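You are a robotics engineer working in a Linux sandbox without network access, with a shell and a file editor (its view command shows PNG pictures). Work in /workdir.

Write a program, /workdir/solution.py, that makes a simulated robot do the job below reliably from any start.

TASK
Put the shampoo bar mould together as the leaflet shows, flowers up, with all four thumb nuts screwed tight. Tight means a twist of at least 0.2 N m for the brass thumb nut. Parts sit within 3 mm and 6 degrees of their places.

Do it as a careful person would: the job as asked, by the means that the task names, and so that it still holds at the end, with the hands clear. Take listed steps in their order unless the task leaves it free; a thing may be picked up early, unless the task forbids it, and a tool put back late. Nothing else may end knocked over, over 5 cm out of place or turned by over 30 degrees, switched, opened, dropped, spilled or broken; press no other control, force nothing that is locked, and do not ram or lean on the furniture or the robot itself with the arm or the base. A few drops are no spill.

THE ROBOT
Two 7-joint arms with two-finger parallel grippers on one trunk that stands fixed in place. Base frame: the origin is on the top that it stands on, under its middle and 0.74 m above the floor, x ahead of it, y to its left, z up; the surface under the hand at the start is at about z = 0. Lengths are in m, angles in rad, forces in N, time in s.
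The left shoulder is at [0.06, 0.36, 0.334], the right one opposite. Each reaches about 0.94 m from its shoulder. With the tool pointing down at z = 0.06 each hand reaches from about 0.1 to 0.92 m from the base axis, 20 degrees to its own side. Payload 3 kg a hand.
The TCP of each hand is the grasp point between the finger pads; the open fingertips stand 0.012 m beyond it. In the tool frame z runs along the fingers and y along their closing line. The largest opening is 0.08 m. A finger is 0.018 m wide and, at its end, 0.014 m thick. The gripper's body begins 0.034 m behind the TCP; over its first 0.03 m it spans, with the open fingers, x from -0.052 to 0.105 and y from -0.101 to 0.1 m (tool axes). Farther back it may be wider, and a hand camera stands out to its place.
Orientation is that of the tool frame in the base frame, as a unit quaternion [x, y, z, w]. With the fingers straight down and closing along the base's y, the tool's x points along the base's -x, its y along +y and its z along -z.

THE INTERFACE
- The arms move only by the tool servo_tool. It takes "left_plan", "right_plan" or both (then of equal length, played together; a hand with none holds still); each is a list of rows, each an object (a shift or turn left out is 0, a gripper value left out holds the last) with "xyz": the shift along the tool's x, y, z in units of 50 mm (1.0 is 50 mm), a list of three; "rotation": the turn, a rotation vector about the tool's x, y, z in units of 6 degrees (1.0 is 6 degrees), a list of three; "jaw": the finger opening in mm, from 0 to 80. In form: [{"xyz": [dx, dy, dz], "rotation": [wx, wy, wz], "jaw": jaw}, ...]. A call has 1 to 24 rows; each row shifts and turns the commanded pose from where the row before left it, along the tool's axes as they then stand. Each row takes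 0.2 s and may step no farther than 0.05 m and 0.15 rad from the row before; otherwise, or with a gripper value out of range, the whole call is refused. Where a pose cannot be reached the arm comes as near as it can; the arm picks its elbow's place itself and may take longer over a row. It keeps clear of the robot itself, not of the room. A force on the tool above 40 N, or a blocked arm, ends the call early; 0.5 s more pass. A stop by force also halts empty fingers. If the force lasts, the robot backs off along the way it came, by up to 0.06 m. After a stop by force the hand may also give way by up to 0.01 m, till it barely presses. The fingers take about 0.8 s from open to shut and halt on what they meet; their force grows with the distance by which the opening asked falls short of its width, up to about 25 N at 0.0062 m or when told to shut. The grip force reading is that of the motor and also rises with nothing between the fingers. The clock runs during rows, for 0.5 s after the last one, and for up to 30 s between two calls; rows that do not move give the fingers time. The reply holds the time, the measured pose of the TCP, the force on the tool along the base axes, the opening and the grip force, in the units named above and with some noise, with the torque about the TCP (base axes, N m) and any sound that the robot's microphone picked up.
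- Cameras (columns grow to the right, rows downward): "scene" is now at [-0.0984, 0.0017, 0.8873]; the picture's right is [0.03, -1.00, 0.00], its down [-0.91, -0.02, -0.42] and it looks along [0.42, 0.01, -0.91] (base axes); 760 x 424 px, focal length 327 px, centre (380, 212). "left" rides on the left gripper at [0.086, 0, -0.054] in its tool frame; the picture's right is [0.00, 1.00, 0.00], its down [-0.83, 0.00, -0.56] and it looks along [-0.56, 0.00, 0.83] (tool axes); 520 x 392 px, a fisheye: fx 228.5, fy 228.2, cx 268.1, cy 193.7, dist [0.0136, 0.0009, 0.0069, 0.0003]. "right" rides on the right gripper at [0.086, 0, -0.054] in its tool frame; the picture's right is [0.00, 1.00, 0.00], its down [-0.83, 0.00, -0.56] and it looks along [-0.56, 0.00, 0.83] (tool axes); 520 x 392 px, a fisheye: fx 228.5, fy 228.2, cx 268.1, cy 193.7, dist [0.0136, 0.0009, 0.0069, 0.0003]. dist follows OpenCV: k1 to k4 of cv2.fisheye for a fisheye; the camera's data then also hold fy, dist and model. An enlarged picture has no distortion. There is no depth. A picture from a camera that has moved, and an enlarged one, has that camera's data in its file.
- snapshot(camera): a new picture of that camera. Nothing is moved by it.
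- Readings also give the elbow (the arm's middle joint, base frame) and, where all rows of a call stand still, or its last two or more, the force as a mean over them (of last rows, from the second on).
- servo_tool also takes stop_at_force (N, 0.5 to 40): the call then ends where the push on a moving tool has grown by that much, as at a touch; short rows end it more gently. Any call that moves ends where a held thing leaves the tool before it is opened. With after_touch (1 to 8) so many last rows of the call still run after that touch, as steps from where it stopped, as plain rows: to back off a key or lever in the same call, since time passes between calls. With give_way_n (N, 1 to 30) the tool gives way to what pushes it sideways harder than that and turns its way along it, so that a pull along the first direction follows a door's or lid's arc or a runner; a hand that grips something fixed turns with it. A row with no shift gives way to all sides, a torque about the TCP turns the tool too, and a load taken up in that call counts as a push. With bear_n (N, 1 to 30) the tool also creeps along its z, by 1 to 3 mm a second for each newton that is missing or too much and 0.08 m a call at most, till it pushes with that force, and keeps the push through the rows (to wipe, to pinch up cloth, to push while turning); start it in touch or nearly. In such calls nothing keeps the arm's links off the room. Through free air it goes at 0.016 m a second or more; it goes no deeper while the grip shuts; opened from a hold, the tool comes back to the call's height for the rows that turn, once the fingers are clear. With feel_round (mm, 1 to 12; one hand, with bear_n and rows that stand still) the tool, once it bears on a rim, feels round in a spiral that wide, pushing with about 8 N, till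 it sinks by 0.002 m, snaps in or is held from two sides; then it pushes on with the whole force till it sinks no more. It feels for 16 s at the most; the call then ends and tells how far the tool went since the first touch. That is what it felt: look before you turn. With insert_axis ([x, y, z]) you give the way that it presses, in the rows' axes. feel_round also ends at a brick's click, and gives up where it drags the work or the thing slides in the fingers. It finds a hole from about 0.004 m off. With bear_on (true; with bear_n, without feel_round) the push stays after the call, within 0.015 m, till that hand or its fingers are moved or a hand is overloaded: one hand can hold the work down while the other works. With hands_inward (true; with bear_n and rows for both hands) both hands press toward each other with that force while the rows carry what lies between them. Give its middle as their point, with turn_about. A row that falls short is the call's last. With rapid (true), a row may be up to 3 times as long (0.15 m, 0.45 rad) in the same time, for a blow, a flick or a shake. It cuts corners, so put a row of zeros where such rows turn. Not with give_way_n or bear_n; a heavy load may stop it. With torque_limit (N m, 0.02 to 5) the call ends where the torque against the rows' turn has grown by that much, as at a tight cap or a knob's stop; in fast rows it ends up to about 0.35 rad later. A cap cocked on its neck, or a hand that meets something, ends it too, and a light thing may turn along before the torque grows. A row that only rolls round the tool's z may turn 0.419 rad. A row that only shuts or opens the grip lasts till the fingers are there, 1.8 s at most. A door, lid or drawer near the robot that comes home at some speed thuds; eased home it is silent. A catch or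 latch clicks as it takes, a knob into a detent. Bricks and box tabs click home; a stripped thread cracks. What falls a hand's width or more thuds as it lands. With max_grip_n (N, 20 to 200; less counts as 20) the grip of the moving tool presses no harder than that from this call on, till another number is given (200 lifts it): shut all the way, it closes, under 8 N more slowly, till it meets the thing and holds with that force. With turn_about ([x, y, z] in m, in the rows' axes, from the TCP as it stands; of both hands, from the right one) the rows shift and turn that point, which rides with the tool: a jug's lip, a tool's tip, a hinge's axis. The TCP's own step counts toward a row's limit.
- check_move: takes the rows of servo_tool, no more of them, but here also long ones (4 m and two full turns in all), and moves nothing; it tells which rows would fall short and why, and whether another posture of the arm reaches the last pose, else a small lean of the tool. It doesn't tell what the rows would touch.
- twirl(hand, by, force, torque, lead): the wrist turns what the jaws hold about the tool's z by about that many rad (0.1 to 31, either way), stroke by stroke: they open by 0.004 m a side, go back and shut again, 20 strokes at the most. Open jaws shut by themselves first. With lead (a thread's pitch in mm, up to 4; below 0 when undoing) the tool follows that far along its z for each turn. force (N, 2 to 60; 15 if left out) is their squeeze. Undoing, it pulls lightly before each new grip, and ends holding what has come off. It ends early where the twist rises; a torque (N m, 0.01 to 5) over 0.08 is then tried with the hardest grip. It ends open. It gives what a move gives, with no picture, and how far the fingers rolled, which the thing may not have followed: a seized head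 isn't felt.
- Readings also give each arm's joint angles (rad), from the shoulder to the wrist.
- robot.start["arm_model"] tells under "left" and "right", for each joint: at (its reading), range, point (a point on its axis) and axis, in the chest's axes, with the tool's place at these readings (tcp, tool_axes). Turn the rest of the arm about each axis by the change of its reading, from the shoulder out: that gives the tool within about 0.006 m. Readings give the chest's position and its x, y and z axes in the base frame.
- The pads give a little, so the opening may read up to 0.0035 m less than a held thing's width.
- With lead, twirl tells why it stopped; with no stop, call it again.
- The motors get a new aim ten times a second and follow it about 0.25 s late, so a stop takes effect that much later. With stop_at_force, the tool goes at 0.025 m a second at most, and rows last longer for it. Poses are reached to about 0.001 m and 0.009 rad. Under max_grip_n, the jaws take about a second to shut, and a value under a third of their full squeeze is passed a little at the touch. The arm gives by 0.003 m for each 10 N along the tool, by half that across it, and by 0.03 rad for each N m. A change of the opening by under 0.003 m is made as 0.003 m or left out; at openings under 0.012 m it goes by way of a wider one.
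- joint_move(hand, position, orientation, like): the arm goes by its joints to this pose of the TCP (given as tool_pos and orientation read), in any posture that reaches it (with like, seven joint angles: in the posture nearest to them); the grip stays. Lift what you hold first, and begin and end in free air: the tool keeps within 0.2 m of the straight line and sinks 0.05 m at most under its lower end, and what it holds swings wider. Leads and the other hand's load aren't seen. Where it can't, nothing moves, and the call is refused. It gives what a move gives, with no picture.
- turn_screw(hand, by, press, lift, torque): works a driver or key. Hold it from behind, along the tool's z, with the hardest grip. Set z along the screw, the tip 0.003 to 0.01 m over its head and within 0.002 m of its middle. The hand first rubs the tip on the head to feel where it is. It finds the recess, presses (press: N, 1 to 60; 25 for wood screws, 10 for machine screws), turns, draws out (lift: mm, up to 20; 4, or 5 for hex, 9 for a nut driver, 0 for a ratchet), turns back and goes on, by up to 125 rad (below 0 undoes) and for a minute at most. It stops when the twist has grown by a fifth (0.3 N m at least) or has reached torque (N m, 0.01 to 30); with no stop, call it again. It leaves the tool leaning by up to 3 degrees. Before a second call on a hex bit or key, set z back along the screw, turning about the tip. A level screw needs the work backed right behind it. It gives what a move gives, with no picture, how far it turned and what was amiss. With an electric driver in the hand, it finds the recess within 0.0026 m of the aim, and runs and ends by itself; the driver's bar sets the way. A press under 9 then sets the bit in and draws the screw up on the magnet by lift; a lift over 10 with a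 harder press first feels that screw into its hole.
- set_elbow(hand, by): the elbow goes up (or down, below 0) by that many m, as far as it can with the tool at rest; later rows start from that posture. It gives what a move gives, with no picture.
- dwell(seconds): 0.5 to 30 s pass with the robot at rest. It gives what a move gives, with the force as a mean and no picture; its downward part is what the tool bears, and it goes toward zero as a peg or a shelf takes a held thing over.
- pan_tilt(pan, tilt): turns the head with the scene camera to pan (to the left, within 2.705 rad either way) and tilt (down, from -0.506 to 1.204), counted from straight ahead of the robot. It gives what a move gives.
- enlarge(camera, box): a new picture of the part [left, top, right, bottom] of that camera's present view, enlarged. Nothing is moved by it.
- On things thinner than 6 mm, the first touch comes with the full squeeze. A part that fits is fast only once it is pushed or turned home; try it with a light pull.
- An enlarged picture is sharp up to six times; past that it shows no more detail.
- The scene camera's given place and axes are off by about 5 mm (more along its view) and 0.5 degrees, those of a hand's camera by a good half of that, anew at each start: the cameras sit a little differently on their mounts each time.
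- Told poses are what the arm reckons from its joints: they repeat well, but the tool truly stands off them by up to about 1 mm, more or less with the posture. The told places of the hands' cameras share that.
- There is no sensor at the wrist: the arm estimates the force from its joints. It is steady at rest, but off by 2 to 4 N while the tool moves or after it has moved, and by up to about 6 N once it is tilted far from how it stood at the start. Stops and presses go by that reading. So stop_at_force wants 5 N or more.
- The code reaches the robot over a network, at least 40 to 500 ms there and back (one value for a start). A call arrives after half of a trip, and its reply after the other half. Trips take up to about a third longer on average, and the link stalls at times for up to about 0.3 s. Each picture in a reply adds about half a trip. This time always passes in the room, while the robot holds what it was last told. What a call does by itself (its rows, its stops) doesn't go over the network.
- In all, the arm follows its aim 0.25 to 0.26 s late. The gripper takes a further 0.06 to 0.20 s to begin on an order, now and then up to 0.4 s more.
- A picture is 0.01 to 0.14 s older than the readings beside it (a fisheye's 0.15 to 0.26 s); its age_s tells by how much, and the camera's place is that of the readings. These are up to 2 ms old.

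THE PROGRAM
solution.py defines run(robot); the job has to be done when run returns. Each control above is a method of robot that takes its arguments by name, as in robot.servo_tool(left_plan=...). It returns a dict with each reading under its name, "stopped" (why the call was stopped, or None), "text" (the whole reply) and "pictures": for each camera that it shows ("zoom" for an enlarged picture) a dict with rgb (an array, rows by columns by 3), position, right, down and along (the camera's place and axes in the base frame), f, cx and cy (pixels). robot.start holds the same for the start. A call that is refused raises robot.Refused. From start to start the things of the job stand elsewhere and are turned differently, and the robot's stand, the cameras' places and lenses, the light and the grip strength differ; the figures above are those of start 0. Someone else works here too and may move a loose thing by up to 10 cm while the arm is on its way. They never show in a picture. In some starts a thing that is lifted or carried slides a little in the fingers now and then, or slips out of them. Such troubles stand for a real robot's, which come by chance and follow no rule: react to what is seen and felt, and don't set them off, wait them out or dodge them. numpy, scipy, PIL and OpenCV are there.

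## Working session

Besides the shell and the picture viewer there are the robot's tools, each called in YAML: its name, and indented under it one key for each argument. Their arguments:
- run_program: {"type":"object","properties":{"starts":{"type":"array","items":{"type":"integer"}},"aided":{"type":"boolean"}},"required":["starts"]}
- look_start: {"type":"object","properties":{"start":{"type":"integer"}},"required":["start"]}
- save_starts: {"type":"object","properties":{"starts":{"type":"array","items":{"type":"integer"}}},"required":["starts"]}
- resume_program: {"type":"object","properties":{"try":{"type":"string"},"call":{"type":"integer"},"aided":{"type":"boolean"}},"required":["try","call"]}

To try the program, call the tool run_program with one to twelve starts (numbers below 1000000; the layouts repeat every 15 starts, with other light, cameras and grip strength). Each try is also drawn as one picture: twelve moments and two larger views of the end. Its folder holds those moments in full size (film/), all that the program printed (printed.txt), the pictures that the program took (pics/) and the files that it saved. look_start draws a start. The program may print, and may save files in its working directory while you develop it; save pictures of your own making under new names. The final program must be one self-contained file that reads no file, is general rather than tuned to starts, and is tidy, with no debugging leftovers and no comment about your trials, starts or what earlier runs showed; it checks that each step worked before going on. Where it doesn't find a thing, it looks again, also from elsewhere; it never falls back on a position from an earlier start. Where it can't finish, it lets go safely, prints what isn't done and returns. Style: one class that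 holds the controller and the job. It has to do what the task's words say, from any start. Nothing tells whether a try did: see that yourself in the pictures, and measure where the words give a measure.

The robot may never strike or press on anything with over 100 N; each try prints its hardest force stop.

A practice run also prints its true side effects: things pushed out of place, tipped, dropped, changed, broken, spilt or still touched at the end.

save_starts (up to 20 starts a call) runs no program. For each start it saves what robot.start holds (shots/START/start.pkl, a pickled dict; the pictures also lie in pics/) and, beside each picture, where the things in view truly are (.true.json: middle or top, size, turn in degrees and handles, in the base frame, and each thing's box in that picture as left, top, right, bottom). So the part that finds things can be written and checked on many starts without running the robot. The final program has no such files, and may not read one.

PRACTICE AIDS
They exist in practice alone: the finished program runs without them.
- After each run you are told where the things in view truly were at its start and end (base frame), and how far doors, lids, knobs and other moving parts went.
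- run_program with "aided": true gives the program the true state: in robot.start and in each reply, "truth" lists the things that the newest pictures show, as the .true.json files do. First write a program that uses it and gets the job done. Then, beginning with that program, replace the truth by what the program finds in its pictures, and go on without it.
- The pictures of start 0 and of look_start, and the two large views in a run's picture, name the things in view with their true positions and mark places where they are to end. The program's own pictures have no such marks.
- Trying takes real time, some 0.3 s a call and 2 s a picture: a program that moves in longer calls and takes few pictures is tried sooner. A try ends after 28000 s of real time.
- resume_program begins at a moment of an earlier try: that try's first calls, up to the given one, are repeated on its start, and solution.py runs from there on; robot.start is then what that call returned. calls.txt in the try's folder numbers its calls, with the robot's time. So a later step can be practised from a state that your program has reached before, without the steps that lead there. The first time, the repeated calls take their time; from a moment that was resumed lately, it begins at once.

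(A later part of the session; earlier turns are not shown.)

View /workdir/tmp/m.png

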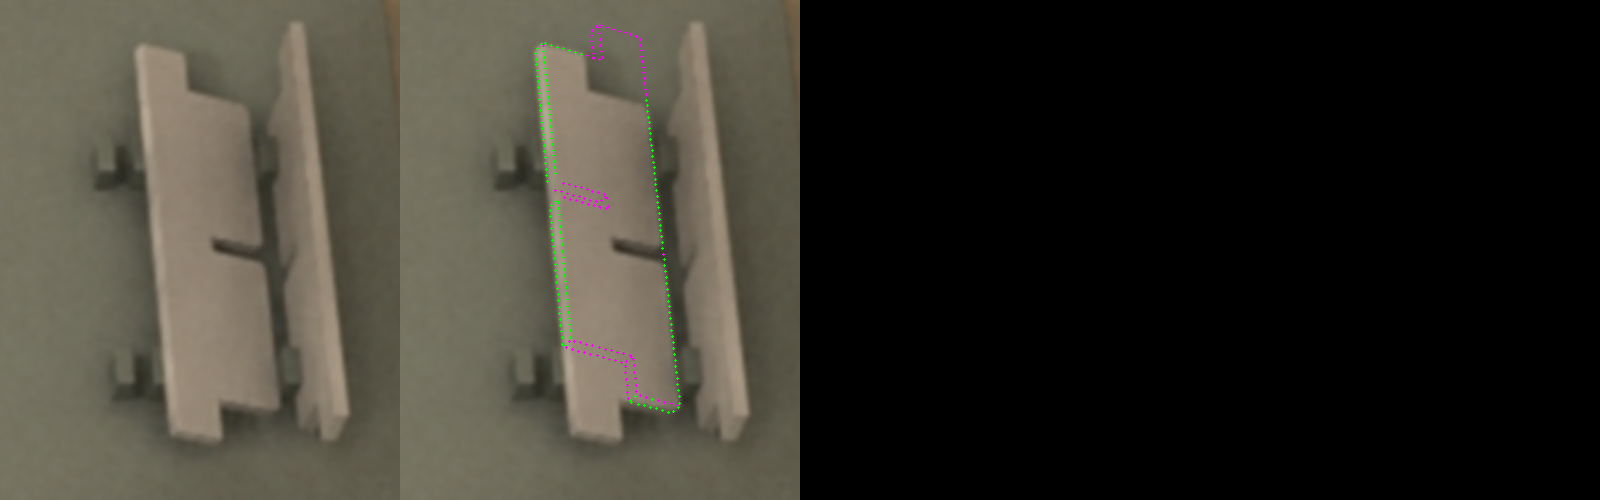

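```bash
cd /workdir && wc -l src/*.py && cat build.sh && cat src/a_geometry.py src/b_shapes.py
```

```text
   136 src/a_geometry.py
   203 src/b_shapes.py
   218 src/c_edges.py
   228 src/d_search.py
   151 src/e_arm.py
   957 src/m_job.py
   130 src/y_log.py
  2023 total
#!/bin/bash
# build.sh log|final|extra.py [state.pkl]
cd /workdir
case $1 in
 log) cat src/[a-x]_*.py src/y_log.py > solution.py;;
 final) cat src/[a-x]_*.py > solution.py;;
 *) cat src/[a-x]_*.py src/y_log.py $1 > solution.py
    [ -n "$2" ] && python -c "
import base64,zlib,sys
print('BLOB = %r' % base64.b64encode(zlib.compress(open('$2','rb').read())).decode())" >> solution.py;;
esac
python -c "import ast;ast.parse(open('solution.py').read())" && wc -l solution.py
"""Put the shampoo bar mould together as its leaflet shows.

Parts are found by their colour and outline, measured by fitting their known shapes to the
edges in the pictures, carried to their seats on the base and checked there.
"""
import functools
import itertools
from types import SimpleNamespace as Record

import cv2
import numpy as np
from scipy.optimize import linprog
from scipy.spatial.transform import Rotation

MM = 0.001
DEG = np.pi / 180
UP = np.array([0.0, 0.0, 1.0])


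# ---------------------------------------------------------------- poses and boxes

def changed(record, **fields):
    return Record(**{**vars(record), **fields})


def frame(xyz=(0, 0, 0), yaw=0.0, pitch=0.0, roll=0.0):
    """A pose as a 4 x 4 matrix."""
    pose = np.eye(4)
    pose[:3, :3] = Rotation.from_euler("ZYX", [yaw, pitch, roll]).as_matrix()
    pose[:3, 3] = xyz
    return pose


def inverse(pose):
    return np.linalg.inv(pose)


def apply(pose, points):
    return np.asarray(points, float) @ pose[:3, :3].T + pose[:3, 3]


def shifted(pose, by):
    moved = pose.copy()
    moved[:3, 3] += by
    return moved


def nudged(pose, twist, axes, about):
    """The pose shifted by twist[:3] and turned by twist[3:] about a point, in the given axes."""
    turn = Rotation.from_rotvec(axes @ twist[3:]).as_matrix()
    moved = np.eye(4)
    moved[:3, :3] = turn @ pose[:3, :3]
    moved[:3, 3] = about + turn @ (pose[:3, 3] - about) + axes @ twist[:3]
    return moved


def turn_between(first, second):
    """The rotation vector from one pose to another, in the axes that both are given in."""
    return Rotation.from_matrix(second[:3, :3] @ first[:3, :3].T).as_rotvec()


def apart(first, second, lever):
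    """How far two poses differ at a point that lies the lever's length from their origin."""
    return np.linalg.norm(np.r_[(first - second)[:3, 3], lever * turn_between(first, second)])


def unit(vectors):
    return vectors / (np.linalg.norm(vectors, axis=-1, keepdims=True) + 1e-12)


def wrap(angle, period=2 * np.pi):
    return (angle + period / 2) % period - period / 2


def heading(pose):
    return np.arctan2(pose[1, 0], pose[0, 0])


def blocks(limits):
    """Boxes from rows of (x0, x1, y0, y1, z0, z1) in mm. A box is centre, half size and axes."""
    limits = np.sort(np.array(limits, float).reshape(-1, 3, 2), axis=2) * MM
    axes = np.tile(np.eye(3).ravel(), (len(limits), 1))
    return np.hstack([limits.mean(2), (limits[..., 1] - limits[..., 0]) / 2, axes])


def placed(boxes, pose, grow=0.0):
    axes = pose[:3, :3] @ boxes[:, 6:].reshape(-1, 3, 3)
    return np.hstack([apply(pose, boxes[:, :3]), boxes[:, 3:6] + grow, axes.reshape(-1, 9)])


def joined(groups):
    return np.vstack([np.zeros((0, 15))] + list(groups))


def corners(boxes):
    signs = np.array(list(itertools.product((-1, 1), repeat=3)))
    offsets = np.einsum("bij,bkj->bki", boxes[:, 6:].reshape(-1, 3, 3), signs * boxes[:, None, 3:6])
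    return boxes[:, None, :3] + offsets


def gap(first, second, far=0.03):
    """The least distance between two sets of boxes, below 0 where they overlap, at most far."""
    extent = [np.einsum("bij,bj->bi", np.abs(b[:, 6:].reshape(-1, 3, 3)), b[:, 3:6])
              for b in (first, second)]
    apart = np.abs(first[:, None, :3] - second[None, :, :3]) - extent[0][:, None] - extent[1][None]
    rows, columns = np.nonzero(apart.max(2) < far)
    if not len(rows):
        return far
    first, second = first[rows], second[columns]
    a, b = (boxes[:, 6:].reshape(-1, 3, 3).transpose(0, 2, 1) for boxes in (first, second))
    across = np.cross(a[:, :, None], b[:, None]).reshape(-1, 9, 3)
    across = np.where(np.linalg.norm(across, axis=2, keepdims=True) > 1e-4, unit(across), a[:, :1])
    axes = np.concatenate([a, b, across], axis=1)
    distance = np.abs(np.einsum("pki,pi->pk", axes, first[:, :3] - second[:, :3]))
    for sides, boxes in ((a, first), (b, second)):
        distance -= np.einsum("pkj,pj->pk", np.abs(axes @ sides.transpose(0, 2, 1)), boxes[:, 3:6])
    return min(far, distance.max(1).min())


def first_hits(starts, rays, boxes):
    """How many of its lengths each ray goes before it meets a box; infinite if it meets none."""
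    first = np.full(np.broadcast(starts, rays).shape[0], np.inf)
    for box in boxes:
        axes = box[6:].reshape(3, 3)
        start, step = (starts - box[:3]) @ axes, rays @ axes + 1e-12
        near, far = (-box[3:6] - start) / step, (box[3:6] - start) / step
        enter, leave = np.minimum(near, far).max(1), np.maximum(near, far).min(1)
        first = np.where((enter < leave) & (leave > 0), np.minimum(first, enter), first)
    return first


def hidden(points, eye, boxes):
    """Which points a box hides from the eye."""
    return first_hits(eye, points - eye, boxes) < 1


# ---------------------------------------------------------------- the kit, in mm
# A part's frame lies in the middle of its underside, x along its length and z up.
# An edge sample is a row of point, direction, the normals of its two faces, the ways across
# these faces, and the radius of a round side whose outline it stands for.

SPACING = 2.0
MAT = 8.2
BOARD = 19.5
ROD_TOP = 90.0
RODS = [(x, y) for x in (-100.1, 100.1) for y in (-76.2, 76.2)]
FLOWERS = (-54.0, 0.0, 54.0)
PINS = [(x, y) for x in (-54.0, 54.0) for y in (-27.0, 27.0)]


def samples(points, along, normals, ways, radius=0.0):
    columns = [np.asarray(points) * MM, along, *normals, *(np.asarray(way) * MM for way in ways)]
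    rows = np.hstack([np.broadcast_to(column, (len(points), 3)) for column in columns])
    return np.hstack([rows, np.full((len(rows), 1), radius * MM)])


def line(start, end, normals, ways, radius=0.0):
    start, end = np.array(start, float), np.array(end, float)
    length = np.linalg.norm(end - start)
    count = int(length / SPACING) if length > 2.5 else 0
    points = start + np.outer((np.arange(count) + 0.5) / max(count, 1), end - start)
    return samples(points, unit(end - start), normals, ways, radius)


def rim(centre, radius, side, width, depth, face=1):
    """The rim of a disc (side 1) or a hole (side -1) on the top (face 1) or underside (face -1)."""
    angles = np.linspace(0, 2 * np.pi, max(16, int(2 * np.pi * radius / SPACING)), endpoint=False)
    out = np.stack([np.cos(angles), np.sin(angles), 0 * angles], 1)
    return samples(np.array(centre) + radius * out, np.cross(UP, out), (face * UP, side * out),
                   (-side * width * out, -face * depth * UP))


def post(x, y, radius, low, high):
    none = (np.zeros(3), np.zeros(3))
    return np.vstack([line((x, y, low), (x, y, high), none, none, side * radius)
                      for side in (-1, 1)])


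def prism(outline, thickness):
    """The edges of a board whose face has this outline of (x, z), running anticlockwise."""
    outline = np.insert(np.array(outline, float), 1, 0.0, axis=1)
    ahead, behind = np.roll(outline, -1, 0) - outline, np.roll(outline, 1, 0) - outline
    outward = unit(np.cross([0, 1, 0], ahead))
    half = np.array([0, thickness / 2, 0])
    edges = []
    for index, corner in enumerate(outline):
        for side in (-1, 1):
            edges.append(line(corner + side * half, corner + ahead[index] + side * half,
                              (side * unit(half), outward[index]),
                              (-min(12, np.ptp(outline[:, 2])) * outward[index], -2 * side * half)))
        telling = thickness < 6 and abs(corner[0]) == outline[:, 0].max()
        edges += [line(corner - half, corner + half, (outward[index], outward[index - 1]),
                       (ahead[index], behind[index]))] * (4 if telling else 1)
    return np.vstack(edges)


def shape(size, edges, limits):
    size = np.array(size) * MM
    return Record(size=size, middle=size * UP / 2, edges=np.vstack(edges), boxes=blocks(limits))


def panel(length, thickness, height, upper=(), lower=(), ears=(0, 0), bevel=1.5):
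    """A wall or divider with notches (middle, width, depth) and ears (length, height)."""
    def notched(notches, level, way):
        points = []
        for middle, width, depth in sorted(notches, reverse=way < 0):
            first, last = middle - way * width / 2, middle + way * width / 2
            points += [(first - way * bevel, level), (first, level + way * bevel),
                       (first, level + way * depth), (last, level + way * depth),
                       (last, level + way * bevel), (last + way * bevel, level)]
        return points

    end, body, shoulder = length / 2, length / 2 - ears[0], height - ears[1]
    side = [(body, 0), (body, shoulder), (end, shoulder)] if ears[0] else [(end, 0)]
    outline = (notched(lower, 0, 1) + side + [(end, height)] + notched(upper, height, -1)
               + [(-end, height)] + [(-x, z) for x, z in side[::-1]])
    cuts = sorted({-end, -body, body, end} | {middle + way * width / 2 for way in (-1, 1)
                                              for middle, width, _ in (*upper, *lower)})
    limits = []
    for first, last in zip(cuts, cuts[1:]):
        cut = [sum(depth for middle, width, depth in notches
                   if abs(first + last - 2 * middle) < width) for notches in (lower, upper)]
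        low = shoulder if abs(first + last) > 2 * body else cut[0]
        limits.append((first, last, -thickness / 2, thickness / 2, low, height - cut[1]))
    return shape((length, thickness, height), [prism(outline, thickness)], limits)


def slab(length, width, height):
    outline = [(-length / 2, 0), (length / 2, 0), (length / 2, height), (-length / 2, height)]
    return prism(outline, width), (-length / 2, length / 2, -width / 2, width / 2, 0, height)


def drilled(length, width, height, hole_at, radius):
    edges, limits = slab(length, width, height)
    holes = [rim((x, 0, z), radius, -1, 6, 50, face) for x in (-hole_at, hole_at)
             for z, face in ((0, -1), (height, 1))]
    return shape((length, width, height), [edges] + holes, [limits])


def mould_base():
    edges, limits = slab(236, 190, BOARD)
    rods = [post(x, y, 3, BOARD + 6, ROD_TOP - 3) for x, y in RODS]
    posts = [(x - 2, x + 2, y - 2, y + 2, BOARD, top)
             for places, top in ((RODS, ROD_TOP), (PINS, BOARD + 10)) for x, y in places]
    return shape((236, 190, BOARD), [edges] + rods, [limits] + posts)


def thumb_nut(head, collar=()):
    """A nut seen from above, whose head ends at this height."""
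    rims = [rim((0, 0, head), 11.25, 1, 8, 50), rim((0, 0, 14), 3.3, -1, 8, 50), *collar]
    return shape((26, 26, 14), rims, [(-10.5, 10.5, -4, 4, 0, head), (-4, 4, -10.5, 10.5, 0, head),
                                      (-8, 8, -8, 8, 0, head), (-4.5, 4.5, -4.5, 4.5, 0, 14)])


def rolled(form, angle):
    """A shape rolled about its length, with the pose that its upright frame has in the new one."""
    turn = frame(roll=angle * DEG)
    size = np.abs(apply(turn, form.size))
    upright = shifted(turn, size * UP / 2 - apply(turn, form.middle))
    vectors = form.edges[:, :18].reshape(-1, 6, 3) @ turn[:3, :3].T
    vectors[:, 0] += upright[:3, 3]
    return Record(size=size, middle=size * UP / 2, boxes=placed(form.boxes, upright), upright=upright,
                  edges=np.column_stack([vectors.reshape(-1, 18), form.edges[:, 18]]))


SHAPES = {
    "base": mould_base(),
    "flower plate": drilled(156, 48, 9.6, 54, 3.5),
    "short wall": panel(152, 12, 51, upper=[(-58.2, 13.2, 23.3), (0, 5, 16), (58.2, 13.2, 23.3)]),
    "long wall": panel(220, 12, 46.3, upper=[(-27, 5, 15.6), (27, 5, 15.6)],
                       lower=[(-85.15, 13.2, 23.3), (85.15, 13.2, 23.3)]),
    "long divider": panel(182, 4, 45.8, upper=[(-27, 5, 18.5), (27, 5, 18.5)], ears=(12.7, 15.1)),
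    "short divider": panel(128, 4, 35, lower=[(0, 5, 17.5)], ears=(12.8, 14.4)),
    "clamp bar": drilled(176, 20, 12, 76.2, 3.75),
    "thumb nut": thumb_nut(14),
    "leaflet": panel(423.5, 1, 300),
    "mat": panel(320, 800, MAT),
}
ON_THEIR_SIDES = {"fallen " + kind: rolled(SHAPES[kind], 90)
                  for kind in ("short wall", "long wall", "long divider", "short divider", "clamp bar")}
UPSIDE_DOWN = {"fallen flower plate": rolled(SHAPES["flower plate"], 180),
               "fallen thumb nut": changed(thumb_nut(10.5, [rim((0, 0, 14), 6.5, 1, 3, 50)]),
                                           upright=rolled(SHAPES["thumb nut"], 180).upright)}
SHAPES.update(ON_THEIR_SIDES | UPSIDE_DOWN)


def proper(kind):
    return kind.removeprefix("fallen ")


def fallen(kind):
    return kind != proper(kind)


def double_of(kind):
    """The kind that, turned end for end, looks like this one from afar; None if there is none."""
    if "fallen " + kind in UPSIDE_DOWN:
        return "fallen " + kind
    return proper(kind) if kind in UPSIDE_DOWN else kind if fallen(kind) else None


def boxes_of(part):
    return placed(SHAPES[part.kind].boxes, part.pose)


def holder_boxes(divider):
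    """The low holders that a divider stands in at first."""
    half = SHAPES[divider.kind].size[0] / 2 / MM - 22
    return placed(blocks([(-half, half, -10, 10, 0, 10)]), divider.pose)


def on_mat(pose):
    """The pose laid level on the mat."""
    return frame([*pose[:2, 3], MAT * MM], heading(pose))


def grounded(form, pose):
    """The pose raised or lowered until the shape's lowest corner is at height 0."""
    return shifted(pose, -corners(placed(form.boxes, pose))[..., 2].min() * UP)


def make_seat(kind, x, y, level, yaw, entry, drop, proud=2.0):
    """A part's place on the base, with three heights over it: where the part first meets its
    guides, from where it may be left to slide down them, and where it may come to rest."""
    return Record(kind=kind, pose=frame(np.array([x, y, BOARD + level]) * MM, yaw * DEG),
                  entry=entry * MM, drop=drop * MM, proud=proud * MM)


SEATS = [
    *(make_seat("flower plate", 0, y, 0, 0, 10, 6.5, 3) for y in (-27, 27)),
    *(make_seat("short wall", x, 0, -5, 90, 15, 1.5) for x in (-85.15, 85.15)),
    *(make_seat("long wall", 0, y, 0, 0, 46, 6) for y in (-58.2, 58.2)),
    make_seat("long divider", 0, 0, 0, 0, 46, 4),
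    *(make_seat("short divider", x, 0, 10.7, 90, 35.5, 5.5) for x in (-27, 27)),
    *(make_seat("clamp bar", x, 0, 46.8, 90, 24, 10) for x in (-100.1, 100.1)),
    *(make_seat("thumb nut", x, y, 59.0, 0, 11.5, 5.8, 7) for x, y in RODS),
]
```

```bash
cd /workdir && cat src/c_edges.py src/d_search.py
```

```text
# ---------------------------------------------------------------- measuring with edges

COLOUR_AXES = np.array([[0.45, 0.9, 0.55], [0.75, -0.9, 0.55], [0.35, 0.0, -1.1]], np.float32)
STEP = 0.5


def make_lens(picture):
    return Record(pose=camera_pose(picture), dist=picture.get("dist"),
                  size=np.array(picture["rgb"].shape[1::-1]),
                  focal=np.array([picture["f"], picture.get("fy", picture["f"])]),
                  centre=np.array([picture["cx"], picture["cy"]]) - 0.5)


def make_view(picture):
    """A picture with its camera, prepared for finding edges."""
    smooth = cv2.GaussianBlur(np.asarray(picture["rgb"], np.float32), (0, 0), 0.8)
    mixed = smooth @ COLOUR_AXES
    lit = cv2.blur(smooth.max(2), (9, 9)) > 8
    grain = np.median(np.linalg.norm(np.diff(mixed, axis=1), axis=2)[lit[:, 1:]])
    usable = cv2.erode(lit.astype(np.uint8), np.ones((9, 9)), borderValue=0) > 0
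    return changed(make_lens(picture), rgb=smooth, mixed=mixed, grain=max(grain, 0.5),
                   usable=usable, screens=joined([]))


def project(view, points):
    """Pixel coordinates of points in the base frame; far outside for those behind the camera."""
    local = (points - view.pose[:3, 3]) @ view.pose[:3, :3]
    if view.dist is None:
        scale = 1 / np.maximum(local[..., 2], 1e-4)
    else:
        radius = np.hypot(local[..., 0], local[..., 1]) + 1e-9
        angle = np.arctan2(radius, local[..., 2])
        scale = angle * np.polyval([*view.dist[::-1], 1], angle ** 2) / radius
    return local[..., :2] * scale[..., None] * view.focal + view.centre


def in_sight(view, pixels):
    column, row = np.moveaxis(np.clip(pixels, 0, view.size - 1).round().astype(int), -1, 0)
    return view.usable[row, column]


def read(image, pixels):
    """The image's values at an array of pixel coordinates with at least one row."""
    pixels = pixels.astype(np.float32)
    return cv2.remap(image, pixels[..., 0], pixels[..., 1], cv2.INTER_LINEAR,
                     borderMode=cv2.BORDER_REPLICATE)


def visible_edges(view, members, screens):
    """Where the view should show clean edges of the members, a list of (shape, pose)."""
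    eye = view.pose[:3, 3]
    found = []
    for index, (form, pose) in enumerate(members):
        vectors = form.edges[:, :18].reshape(-1, 6, 3) @ pose[:3, :3].T
        radius = form.edges[:, 18:]
        points = vectors[:, 0] + pose[:3, 3]
        points += radius * unit(np.cross(vectors[:, 1], eye - points))
        facing = np.einsum("nfi,ni->nf", vectors[:, 2:4], eye - points) > 0
        pixels = project(view, points)
        keep = (facing.any(1) | (radius[:, 0] != 0)) & in_sight(view, pixels)
        points, vectors, facing, pixels = points[keep], vectors[keep], facing[keep], pixels[keep]
        slope = np.stack([project(view, points + 1e-5 * axis) - pixels for axis in np.eye(3)], 2)
        along = np.einsum("nui,ni->nu", slope, vectors[:, 1]) / 1e-5
        normal = unit(along[:, ::-1] * [1, -1])
        pull = np.einsum("nu,nui->ni", normal, slope) / 1e-5
        widths = np.abs(np.einsum("nfi,ni->nf", vectors[:, 4:6], pull))
        blurred = (facing & (widths > 0.5) & (widths < 2.5)).any(1)
        others = [placed(other.boxes, at, 0.8 * MM)
                  for number, (other, at) in enumerate(members) if number != index]
        cover = joined([placed(form.boxes, pose, -0.25 * MM), screens, view.screens] + others)
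        keep = ~blurred & ~hidden(points, eye, cover)
        weight = np.minimum(1, np.linalg.norm(along, axis=1) * SPACING * MM / 3)
        found.append(np.column_stack([points, pixels, normal, pull, weight,
                                      np.full(len(points), index), ~facing.all(1)])[keep])
    found = np.vstack(found)
    return Record(points=found[:, :3], pixels=found[:, 3:5], normal=found[:, 5:7],
                  pull=found[:, 7:10], weight=found[:, 10], member=found[:, 11],
                  outline=found[:, 12] > 0)


def contrast(view, edges, reach):
    """How much of an edge the picture shows at each step across each sample, in units of grain."""
    offsets = np.arange(-reach - STEP, reach + 1.5 * STEP, STEP)
    if not len(edges.pixels):
        return np.zeros((0, len(offsets) - 2))
    track = edges.pixels[:, None] + offsets[:, None] * edges.normal[:, None]
    along = 1.5 * edges.normal[:, None, ::-1] * [1, -1]
    before, middle, after = (read(view.mixed, track + side * along) for side in (-1, 0, 1))
    mean = (before + middle + after) / 3
    across = np.linalg.norm(mean[:, 2:] - mean[:, :-2], axis=2) / (2 * STEP)
    lengthwise = np.linalg.norm(after - before, axis=2)[:, 1:-1] / 3
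    return np.maximum(across - 0.7 * lengthwise, 0) / view.grain * in_sight(view, track[:, 1:-1])


def certainty(strength):
    return strength ** 2 / (strength ** 2 + 3.0 ** 2)


def nearest_edges(view, edges, reach):
    """For each sample, the offset of the likeliest edge in pixels and how sure that edge is."""
    profile = contrast(view, edges, reach)
    offsets = np.arange(-reach, reach + STEP / 2, STEP)[1:-1]
    before, middle, after = profile[:, :-2], profile[:, 1:-1], profile[:, 2:]
    peaks = np.where((middle > before) & (middle >= after), middle, 0)
    best = (np.sqrt(peaks) * np.exp(-(offsets / reach) ** 2)).argmax(1)
    before, middle, after, peak = (values[np.arange(len(best)), best]
                                   for values in (before, middle, after, peaks))
    fine = np.clip((after - before) / (2 * (2 * middle - before - after) + 1e-9), -0.5, 0.5)
    return offsets[best] + STEP * fine, certainty(peak)


def leverage(edges, axes, about):
    """Pixels that each sample moves across its edge for each component of a twist."""
    return np.hstack([edges.pull @ axes, np.cross(edges.points - about, edges.pull) @ axes])


def best_twist(profile, rates, weight, doubt):
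    """The twist within the doubt that lays the samples on the most edges, by random search."""
    generator = np.random.default_rng(0)
    rows, middle = np.arange(len(profile)), profile.shape[1] // 2
    padded = np.pad(certainty(profile), ((0, 0), (1, 1))).astype(np.float32)
    scans = np.vstack([np.diag(doubt) * share for share in np.linspace(-2, 2, 60)])
    seeds, width = np.zeros((1, 6)), 1.0
    for blur in (5.0, 3.0, 2.0, 1.0):
        table = cv2.GaussianBlur(padded, (0, 1), blur)
        tries = seeds[generator.integers(len(seeds), size=1000)]
        tries = np.vstack([seeds, seeds[0] + scans, tries + generator.normal(size=tries.shape) * doubt * width])
        columns = np.clip((tries @ rates.T / STEP).round().astype(int) + middle + 1,
                          0, padded.shape[1] - 1)
        score = table[rows, columns] @ weight * (1 - 0.006 * ((tries / doubt) ** 2).sum(1))
        seeds, width = tries[np.argsort(-score)[:12]], width * 0.35
    return seeds[0]


def spread(across, up, tilt, turn):
    """How far a pose may be off, from mm and degrees."""
    return np.array([across * MM, across * MM, up * MM, tilt * DEG, tilt * DEG, turn * DEG])


def fit(views, members, pose, doubt, screens=(), axes=np.eye(3), rough=True):
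    """Fit the pose of a rigid group of members, each a (shape, pose in the group), to the views.

    The doubt says how far the pose may be off, along and about the axes.
    """
    doubt, screens = np.array(doubt, float), joined(screens)
    middle = apply(members[0][1], members[0][0].middle)
    drift = np.zeros(6)

    def edges_in(view):
        return visible_edges(view, [(form, pose @ at) for form, at in members], screens)

    for scale in (1.0, 0.4) if rough else ():
        seen = [edges_in(view) for view in views]
        rates = np.vstack([leverage(edges, axes, apply(pose, middle)) for edges in seen])
        if len(rates) < 8:
            break
        reach = int(np.clip(2 * scale * np.linalg.norm(rates * doubt, axis=1).max(), 4, 70))
        profile = np.vstack([contrast(view, edges, reach) for view, edges in zip(views, seen)])
        weight = np.concatenate([edges.weight for edges in seen])
        thin = slice(None, None, len(rates) // 500 + 1)
        twist = best_twist(profile[thin], rates[thin], weight[thin], doubt * scale)
        pose, drift = nudged(pose, twist, axes, apply(pose, middle)), drift + twist
    for reach in (4, 3, 2.5, 2.5):
        seen = [edges_in(view) for view in views]
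        rates = np.vstack([leverage(edges, axes, apply(pose, middle)) for edges in seen])
        offset, sure = np.hstack([nearest_edges(view, edges, reach)
                                  for view, edges in zip(views, seen)])
        weight = np.concatenate([edges.weight for edges in seen])
        twist = robust_step(rates, offset, weight * sure, reach / 4, drift, doubt)
        pose, drift = nudged(pose, twist, axes, apply(pose, middle)), drift + twist
    agree = sure * (np.abs(offset - rates @ twist) < 1.2)
    share = weight[:, None] * rates ** 2
    return Record(pose=pose, amount=weight.sum(), support=agree @ weight / (weight.sum() + 1e-9),
                  by_axis=agree @ share / (share.sum(0) + 1e-9))


def first_good(fits, margin):
    """The best borne out of some fits, where each has to beat the one before it by a margin."""
    return fits[np.argmax([found.support - margin * index for index, found in enumerate(fits)])]


def robust_step(rates, offset, weight, tolerance, drift, doubt):
    """The step that best explains the offsets, with outliers damped and the doubt as a prior."""
    step = np.zeros(len(doubt))
    for _ in range(5):
        trust = weight / (1 + ((offset - rates @ step) / tolerance) ** 2)
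        knowledge = rates.T @ (rates * trust[:, None]) + np.diag(doubt ** -2.0)
        step = np.linalg.solve(knowledge, rates.T @ (trust * offset) - drift / doubt ** 2)
    return step


def fit_mount(views, members, pose):
    """The correction of a hand camera's told pose that makes its views of one thing agree."""
    doubt = np.array([4 * MM] * 3 + [0.5 * DEG] * 3
                      + [20 * MM, 20 * MM, 0.05 * MM, 0.05 * DEG, 0.05 * DEG, 5 * DEG])
    fits = [fit([view], members, pose, spread(5, 3, 0.3, 1.5)) for view in views]
    seen = [visible_edges(view, [(form, found.pose @ at) for form, at in members], joined([]))
            for view, found in zip(views, fits)]
    matches = [nearest_edges(view, edges, 2.5) for view, edges in zip(views, seen)]
    weight = np.concatenate([edges.weight * sure for edges, (_, sure) in zip(seen, matches)])
    mount, drift = np.eye(4), np.zeros(12)
    for tolerance in (20, 3, 1, 0.7):
        rates, misses = [], []
        for view, found, edges, (offset, _) in zip(views, fits, seen, matches):
            camera = changed(view, pose=view.pose @ mount)
            now = Record(pull=edges.pull, points=apply(pose @ inverse(found.pose), edges.points))
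            misses.append(offset + ((edges.pixels - project(camera, now.points)) * edges.normal).sum(1))
            rates.append(np.hstack([-leverage(now, camera.pose[:3, :3], camera.pose[:3, 3]),
                                    leverage(now, np.eye(3), pose[:3, 3])]))
        rates, misses = np.vstack(rates), np.concatenate(misses)
        step = robust_step(rates, misses, weight, tolerance, drift, doubt)
        mount = mount @ nudged(np.eye(4), step[:6], np.eye(3), np.zeros(3))
        pose, drift = nudged(pose, step[6:], np.eye(3), pose[:3, 3]), drift + step
    agree = np.abs(misses - rates @ step) < 1.2
    return Record(mount=mount, pose=pose, agreement=agree @ weight / (weight.sum() + 1e-9),
                  support=min(found.support for found in fits))




# ---------------------------------------------------------------- finding things by colour
# A colour is log(red / green), log(blue / green) and log(green), each less that of the mat.

CELL = 2 * MM
BENCH = np.stack(np.meshgrid(np.arange(-0.02, 0.64, CELL), np.arange(-0.56, 0.66, CELL),
                             indexing="ij"), -1)
COLOURS = {
    "mat": ((0.0, 0.0, -0.05), (0.025, 0.04, 0.4)),
    "table": ((0.18, -0.14, 0.3), (0.03, 0.05, 0.4)),
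    "light wood": ((0.37, -0.35, 0.0), (0.05, 0.08, 0.4)),
    "dark wood": ((0.39, -0.18, -0.75), (0.07, 0.09, 0.35)),
    "pink": ((0.58, 0.19, 0.0), (0.12, 0.08, 0.4)),
    "pale": ((0.105, 0.025, 0.35), (0.04, 0.045, 0.4)),
    "cloth": ((-0.5, 0.05, -0.3), (0.12, 0.06, 0.5)),
    "brass": ((0.39, -1.25, -0.3), (0.1, 0.3, 0.5)),
}
PAINT = {"base": "light wood", "flower plate": "pink", "short wall": "dark wood",
         "long wall": "light wood", "thumb nut": "brass", "clamp bar": "pale",
         "long divider": "pale", "short divider": "pale"}
KINDS = list(PAINT)[1:]
PAINT.update({"fallen " + kind: PAINT[kind] for kind in KINDS})
FLOORS = np.array([MAT, 33, 74]) * MM
CEILINGS = np.array([MAT + 1, 39, 90]) * MM
ASIDES = np.array([(0, 0, 0), (5, 0, 0), (-5, 0, 0), (0, 5, 0), (0, -5, 0)]) * MM


def colours_at(views, points):
    """The colour that one camera's views show at a grid of points; NaN where none shows it."""
    total, count = np.zeros(points.shape, np.float32), np.zeros(points.shape[:2] + (1,), np.float32)
    for view in views:
        pixels = project(view, points)
        shown = np.all((pixels > 0) & (pixels < view.size - 1), axis=-1) & in_sight(view, pixels)
        total += read(view.rgb, pixels) * shown[..., None]
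        count += shown[..., None]
    red, green, blue = np.moveaxis(np.log(total / np.where(count > 0, count, np.nan) + 4), -1, 0)
    return np.stack([red - green, blue - green, green], -1)


def level(height):
    return np.dstack([BENCH, np.full(BENCH.shape[:2], height)])


def mat_colour(views):
    """The mat's colour in these views: that of the greenest of the large surfaces."""
    colours = colours_at(views, level(MAT * MM)[::3, ::3]).reshape(-1, 3)
    colours = colours[np.isfinite(colours[:, 0])]
    seeds = colours[::len(colours) // 400 + 1]
    alike = np.all(np.abs(seeds[:, None, :2] - colours[:, :2]) < (0.025, 0.05), axis=2)
    counts = alike.sum(1)
    large = counts > 0.15 * counts.max()
    greenest = large & (seeds[:, 0] < seeds[large, 0].min() + 0.04)
    return np.median(colours[alike[np.argmax(counts * greenest)]], axis=0)


def materials(colours):
    """For each name in COLOURS, how likely each of the colours is to show it."""
    likely = {name: np.exp(-0.5 * (((np.nan_to_num(colours, nan=9) - mean) / width) ** 2).sum(-1))
              for name, (mean, width) in COLOURS.items()}
    total = sum(likely.values()) + 0.002
    return {name: (value / total).astype(np.float32) for name, value in likely.items()}


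def make_sight(views):
    """One camera's views of the bench, with maps of the materials at any height."""
    mat = mat_colour(views)

    def at(points):
        return materials(colours_at(views, points) - mat)

    return Record(views=views, at=at, chart=functools.cache(lambda height: at(level(height))))


def find_patch(sight, material, height):
    """A box of this height round all that shows a material, its x pointing ahead, or None."""
    area = cv2.morphologyEx((sight.chart(MAT * MM)[material] > 0.5).astype(np.uint8), cv2.MORPH_OPEN,
                            np.ones((9, 9)))
    count, labels, stats, _ = cv2.connectedComponentsWithStats(area)
    if count < 2:
        return None
    sizes = stats[:, cv2.CC_STAT_AREA] * (np.arange(count) > 0)
    points = BENCH[(sizes > 0.1 * sizes.max())[labels]]
    yaw = wrap(cv2.minAreaRect((points / MM).astype(np.float32))[2], 90) * DEG
    local = points @ frame(yaw=yaw)[:2, :2]
    low, high = local.min(0), local.max(0)
    pose, half = frame(yaw=yaw) @ frame([*(low + high) / 2, 0]), (high - low) / 2
    limits = np.r_[np.outer(half, [-1, 1]).ravel() / MM, 0, height]
    return Record(pose=pose, boxes=placed(blocks(limits), pose))


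def matches(chart, size, count):
    """The level poses where a rectangle of this size covers the chart best and stands out of it."""
    half, border = np.array(size[:2]) / 2, 6 * MM
    reach = int((np.linalg.norm(half) + 2 * border) / CELL)
    offsets = np.stack(np.mgrid[-reach:reach + 1, -reach:reach + 1], -1) * CELL
    padded = np.pad(chart, reach)
    yaws = np.arange(0, np.pi, 3 * DEG if half[0] > 20 * MM else np.pi)
    best, best_yaw = np.full(chart.shape, -1.0), np.zeros(chart.shape)
    for yaw in yaws:
        outside = (np.abs(offsets @ frame(yaw=yaw)[:2, :2]) - half).max(-1)
        inside = np.clip(0.5 - outside / CELL, 0, 1)
        ring = (outside > CELL) & (outside < CELL + border)
        kernel = (inside / inside.sum() - 0.7 * ring / ring.sum()).astype(np.float32)
        score = cv2.matchTemplate(padded, kernel, cv2.TM_CCORR)
        best, best_yaw = np.maximum(score, best), np.where(score > best, yaw, best_yaw)
    poses = []
    while len(poses) < count and best.max() > 0.2:
        cell = np.unravel_index(best.argmax(), best.shape)
        poses.append(frame([*BENCH[cell], 0], best_yaw[cell]))
        local = np.abs((BENCH - BENCH[cell]) @ poses[-1][:2, :2])
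        best[np.all(local < np.maximum(half, 9 * MM), axis=-1)] = -1
    return poses


def settled(form, pose, supports):
    """The pose in which a thing comes to rest when it is lowered onto the supports at this place."""
    flat, half = frame(apply(pose, form.middle) * [1, 1, 0], heading(pose)), form.size[:2] / 2
    lines = [np.linspace(-side, side, 15 + int(side / 2 / MM)) * 0.99 for side in half]
    grid = np.stack(np.meshgrid(*lines, 0), -1).reshape(-1, 3)
    floor = np.maximum(1 - first_hits(apply(flat, grid) + UP, -UP, supports), 0)
    lift = floor - first_hits(grid, UP, form.boxes)
    solid = np.isfinite(lift)
    plane = np.column_stack([grid[solid, :2], np.ones(solid.sum())])
    *slope, height = linprog(UP, -plane, -lift[solid], bounds=[(-0.65, 0.65)] * 2 + [(0, None)]).x
    tilt = frame(pitch=-np.arcsin(slope[0]), roll=np.arcsin(slope[1]))
    return shifted(flat @ tilt, (height * UP - flat[:3, :3] @ apply(tilt, form.middle) * [1, 1, 0]))


def distinct(form, poses):
    """The poses, without those in which a thing lies as high and as tipped as in an earlier one."""
    heights = np.array([corners(placed(form.boxes, pose))[..., 2].ravel() for pose in poses])
    return [pose for index, pose in enumerate(poses)
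            if np.all(np.abs(heights[:index] - heights[index]).max(1) > 2 * MM)]


def resting_poses(form, pose, supports):
    """How a thing may rest about this place: on the bench, or wholly or partly on other things."""
    reach = np.linalg.norm(form.size) / 2 + 5 * MM
    column = placed(blocks([(-1, 1, -1, 1, 0, ROD_TOP)]), frame(pose[:3, 3] * [1, 1, 0]))
    supports = supports[[gap(column, box[None], reach) < reach for box in supports]]
    tops, poses = corners(supports)[..., 2].max(1), []
    for ceiling, aside in itertools.product(CEILINGS, ASIDES):
        poses.append(settled(form, shifted(pose, aside), supports[tops < ceiling]))
    return [pose for pose in distinct(form, poses) if gap(placed(form.boxes, pose), supports) > -6 * MM]


def tilt_of(pose):
    return np.arccos(min(pose[2, 2], 1))


def raised(pose):
    return pose[2, 3] > (MAT + 3) * MM


def sureness(found):
    """How well a picture bears out a fit, as a whole and in the least sure of its level ways."""
    return (found.support + found.by_axis[[0, 1, 5]].min()) / 2 * min(found.amount / 25, 1)


def fit_resting(views, form, starts, across, screens, steady=False):
    """The best fit of a thing from some poses that it may rest in.

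    A steady fit favours that the thing is still in the first of these poses.
    """
    def near(start, rough=True):
        tilt = tilt_of(start) / DEG
        doubt = spread(across, 1 if tilt > 1 or raised(start) else 0.4, tilt * form.size[0] + 0.4,
                       across / 2)
        axes = frame(yaw=heading(start))[:3, :3]
        return fit(views, [(form, np.eye(4))], start, doubt, screens, axes, rough)

    fits = ([near(starts[0], rough=False)] if steady else []) + [near(start) for start in starts]
    best = max(fits, key=lambda found: sureness(found) + 0.1 * (steady and found is fits[0]))
    if best.support > 0.45 and best.by_axis[0] < 0.55 and not (steady and best is fits[0]):
        slid = [near(best.pose @ frame([steps * across * MM, 0, 0])) for steps in (-2, -1, 1, 2)]
        best = max([best] + slid, key=lambda found: sureness(found) + 0.05 * (found is best))
    return best


def paint_share(sight, kind, pose):
    """The share of a thing's top that shows its colour at this pose."""
    shares = np.stack(np.mgrid[-0.4:0.4:9j, -0.3:0.3:3j, 1:1:1j], -1)[:, :, 0]
    return sight.at(apply(pose, shares * SHAPES[kind].size))[PAINT[kind]].mean()


def likeness(view, kind, found):
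    """How well a close view bears out a fit, with the marks that tell which way up a part lies."""
    def shades(radius, turn, middles=(0,)):
        points = [(middle + radius * np.cos(angle), radius * np.sin(angle), SHAPES[kind].size[2] / MM)
                  for middle in middles for angle in np.arange(turn, 360, 60) * DEG]
        return np.log(read(view.rgb, project(view, apply(found.pose, MM * np.array([points]))))[..., 1] + 4)

    if kind == "flower plate":
        return found.support + np.median(shades(13, 0, FLOWERS) - shades(13, 30, FLOWERS)) - 0.1
    return found.support - (0.1 * shades(1.5, 0).mean() if "nut" in kind else 0)


def likely_places(sight, kind, floor, count, alike):
    """Level poses where a thing's colour is seen and isn't that of the boxes that look alike."""
    size, eye = SHAPES[kind].size, sight.views[0].pose[:3, 3]
    height = round(floor + size[2] * (0.7 if "divider" in kind else 0.95), 3)
    foot = sight.chart(floor)
    chart = np.minimum(sight.chart(height)[PAINT[kind]], 1 - foot["mat"] - foot["table"])
    shown = chart > 0.1
    chart[shown] *= ~hidden(eye + (level(height)[shown] - eye) * eye[2] / (eye[2] - height), eye, alike)
    return matches(chart, size, count)


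def find_room(sight):
    """The mat, the surfaces that things lie on and what else the hands have to keep clear of."""
    patch, cloth = find_patch(sight, "mat", MAT), find_patch(sight, "cloth", 50)
    pad, sheet = SHAPES["mat"], SHAPES["leaflet"]
    mat = patch and fit(sight.views, [(pad, np.eye(4))], patch.pose, spread(6, 0.1, 0.05, 0.5))
    if not mat or mat.support < 0.25:
        raise RuntimeError("the mat isn't seen")
    mat = Record(pose=frame(mat.pose[:3, 3] * [1, 1, 0], heading(mat.pose)), half=pad.size[:2] / 2)
    behind = mat.pose @ frame([mat.half[0] + 6 * MM, 0, 0], 90 * DEG, 0, 30 * DEG)
    leaflet = placed(sheet.boxes, fit(sight.views, [(sheet, np.eye(4))], behind,
                                      spread(8, 0.1, 0.2, 1)).pose, MM)
    back, end = mat.half / MM
    fences = blocks([(back + 210, 800, -800, 800, 0, 1000), (-800, 800, end + 175, end + 400, 0, 130),
                     (-800, 800, -end - 245, -end - 400, 0, 1000)])
    table = blocks([(-500, 1000, -1000, 1000, -50, 0)])
    return Record(mat=mat, bench=joined([placed(pad.boxes, mat.pose), table]), leaflet=leaflet,
                  fixtures=joined([leaflet, placed(fences, mat.pose)] + ([cloth.boxes] if cloth else [])))
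```

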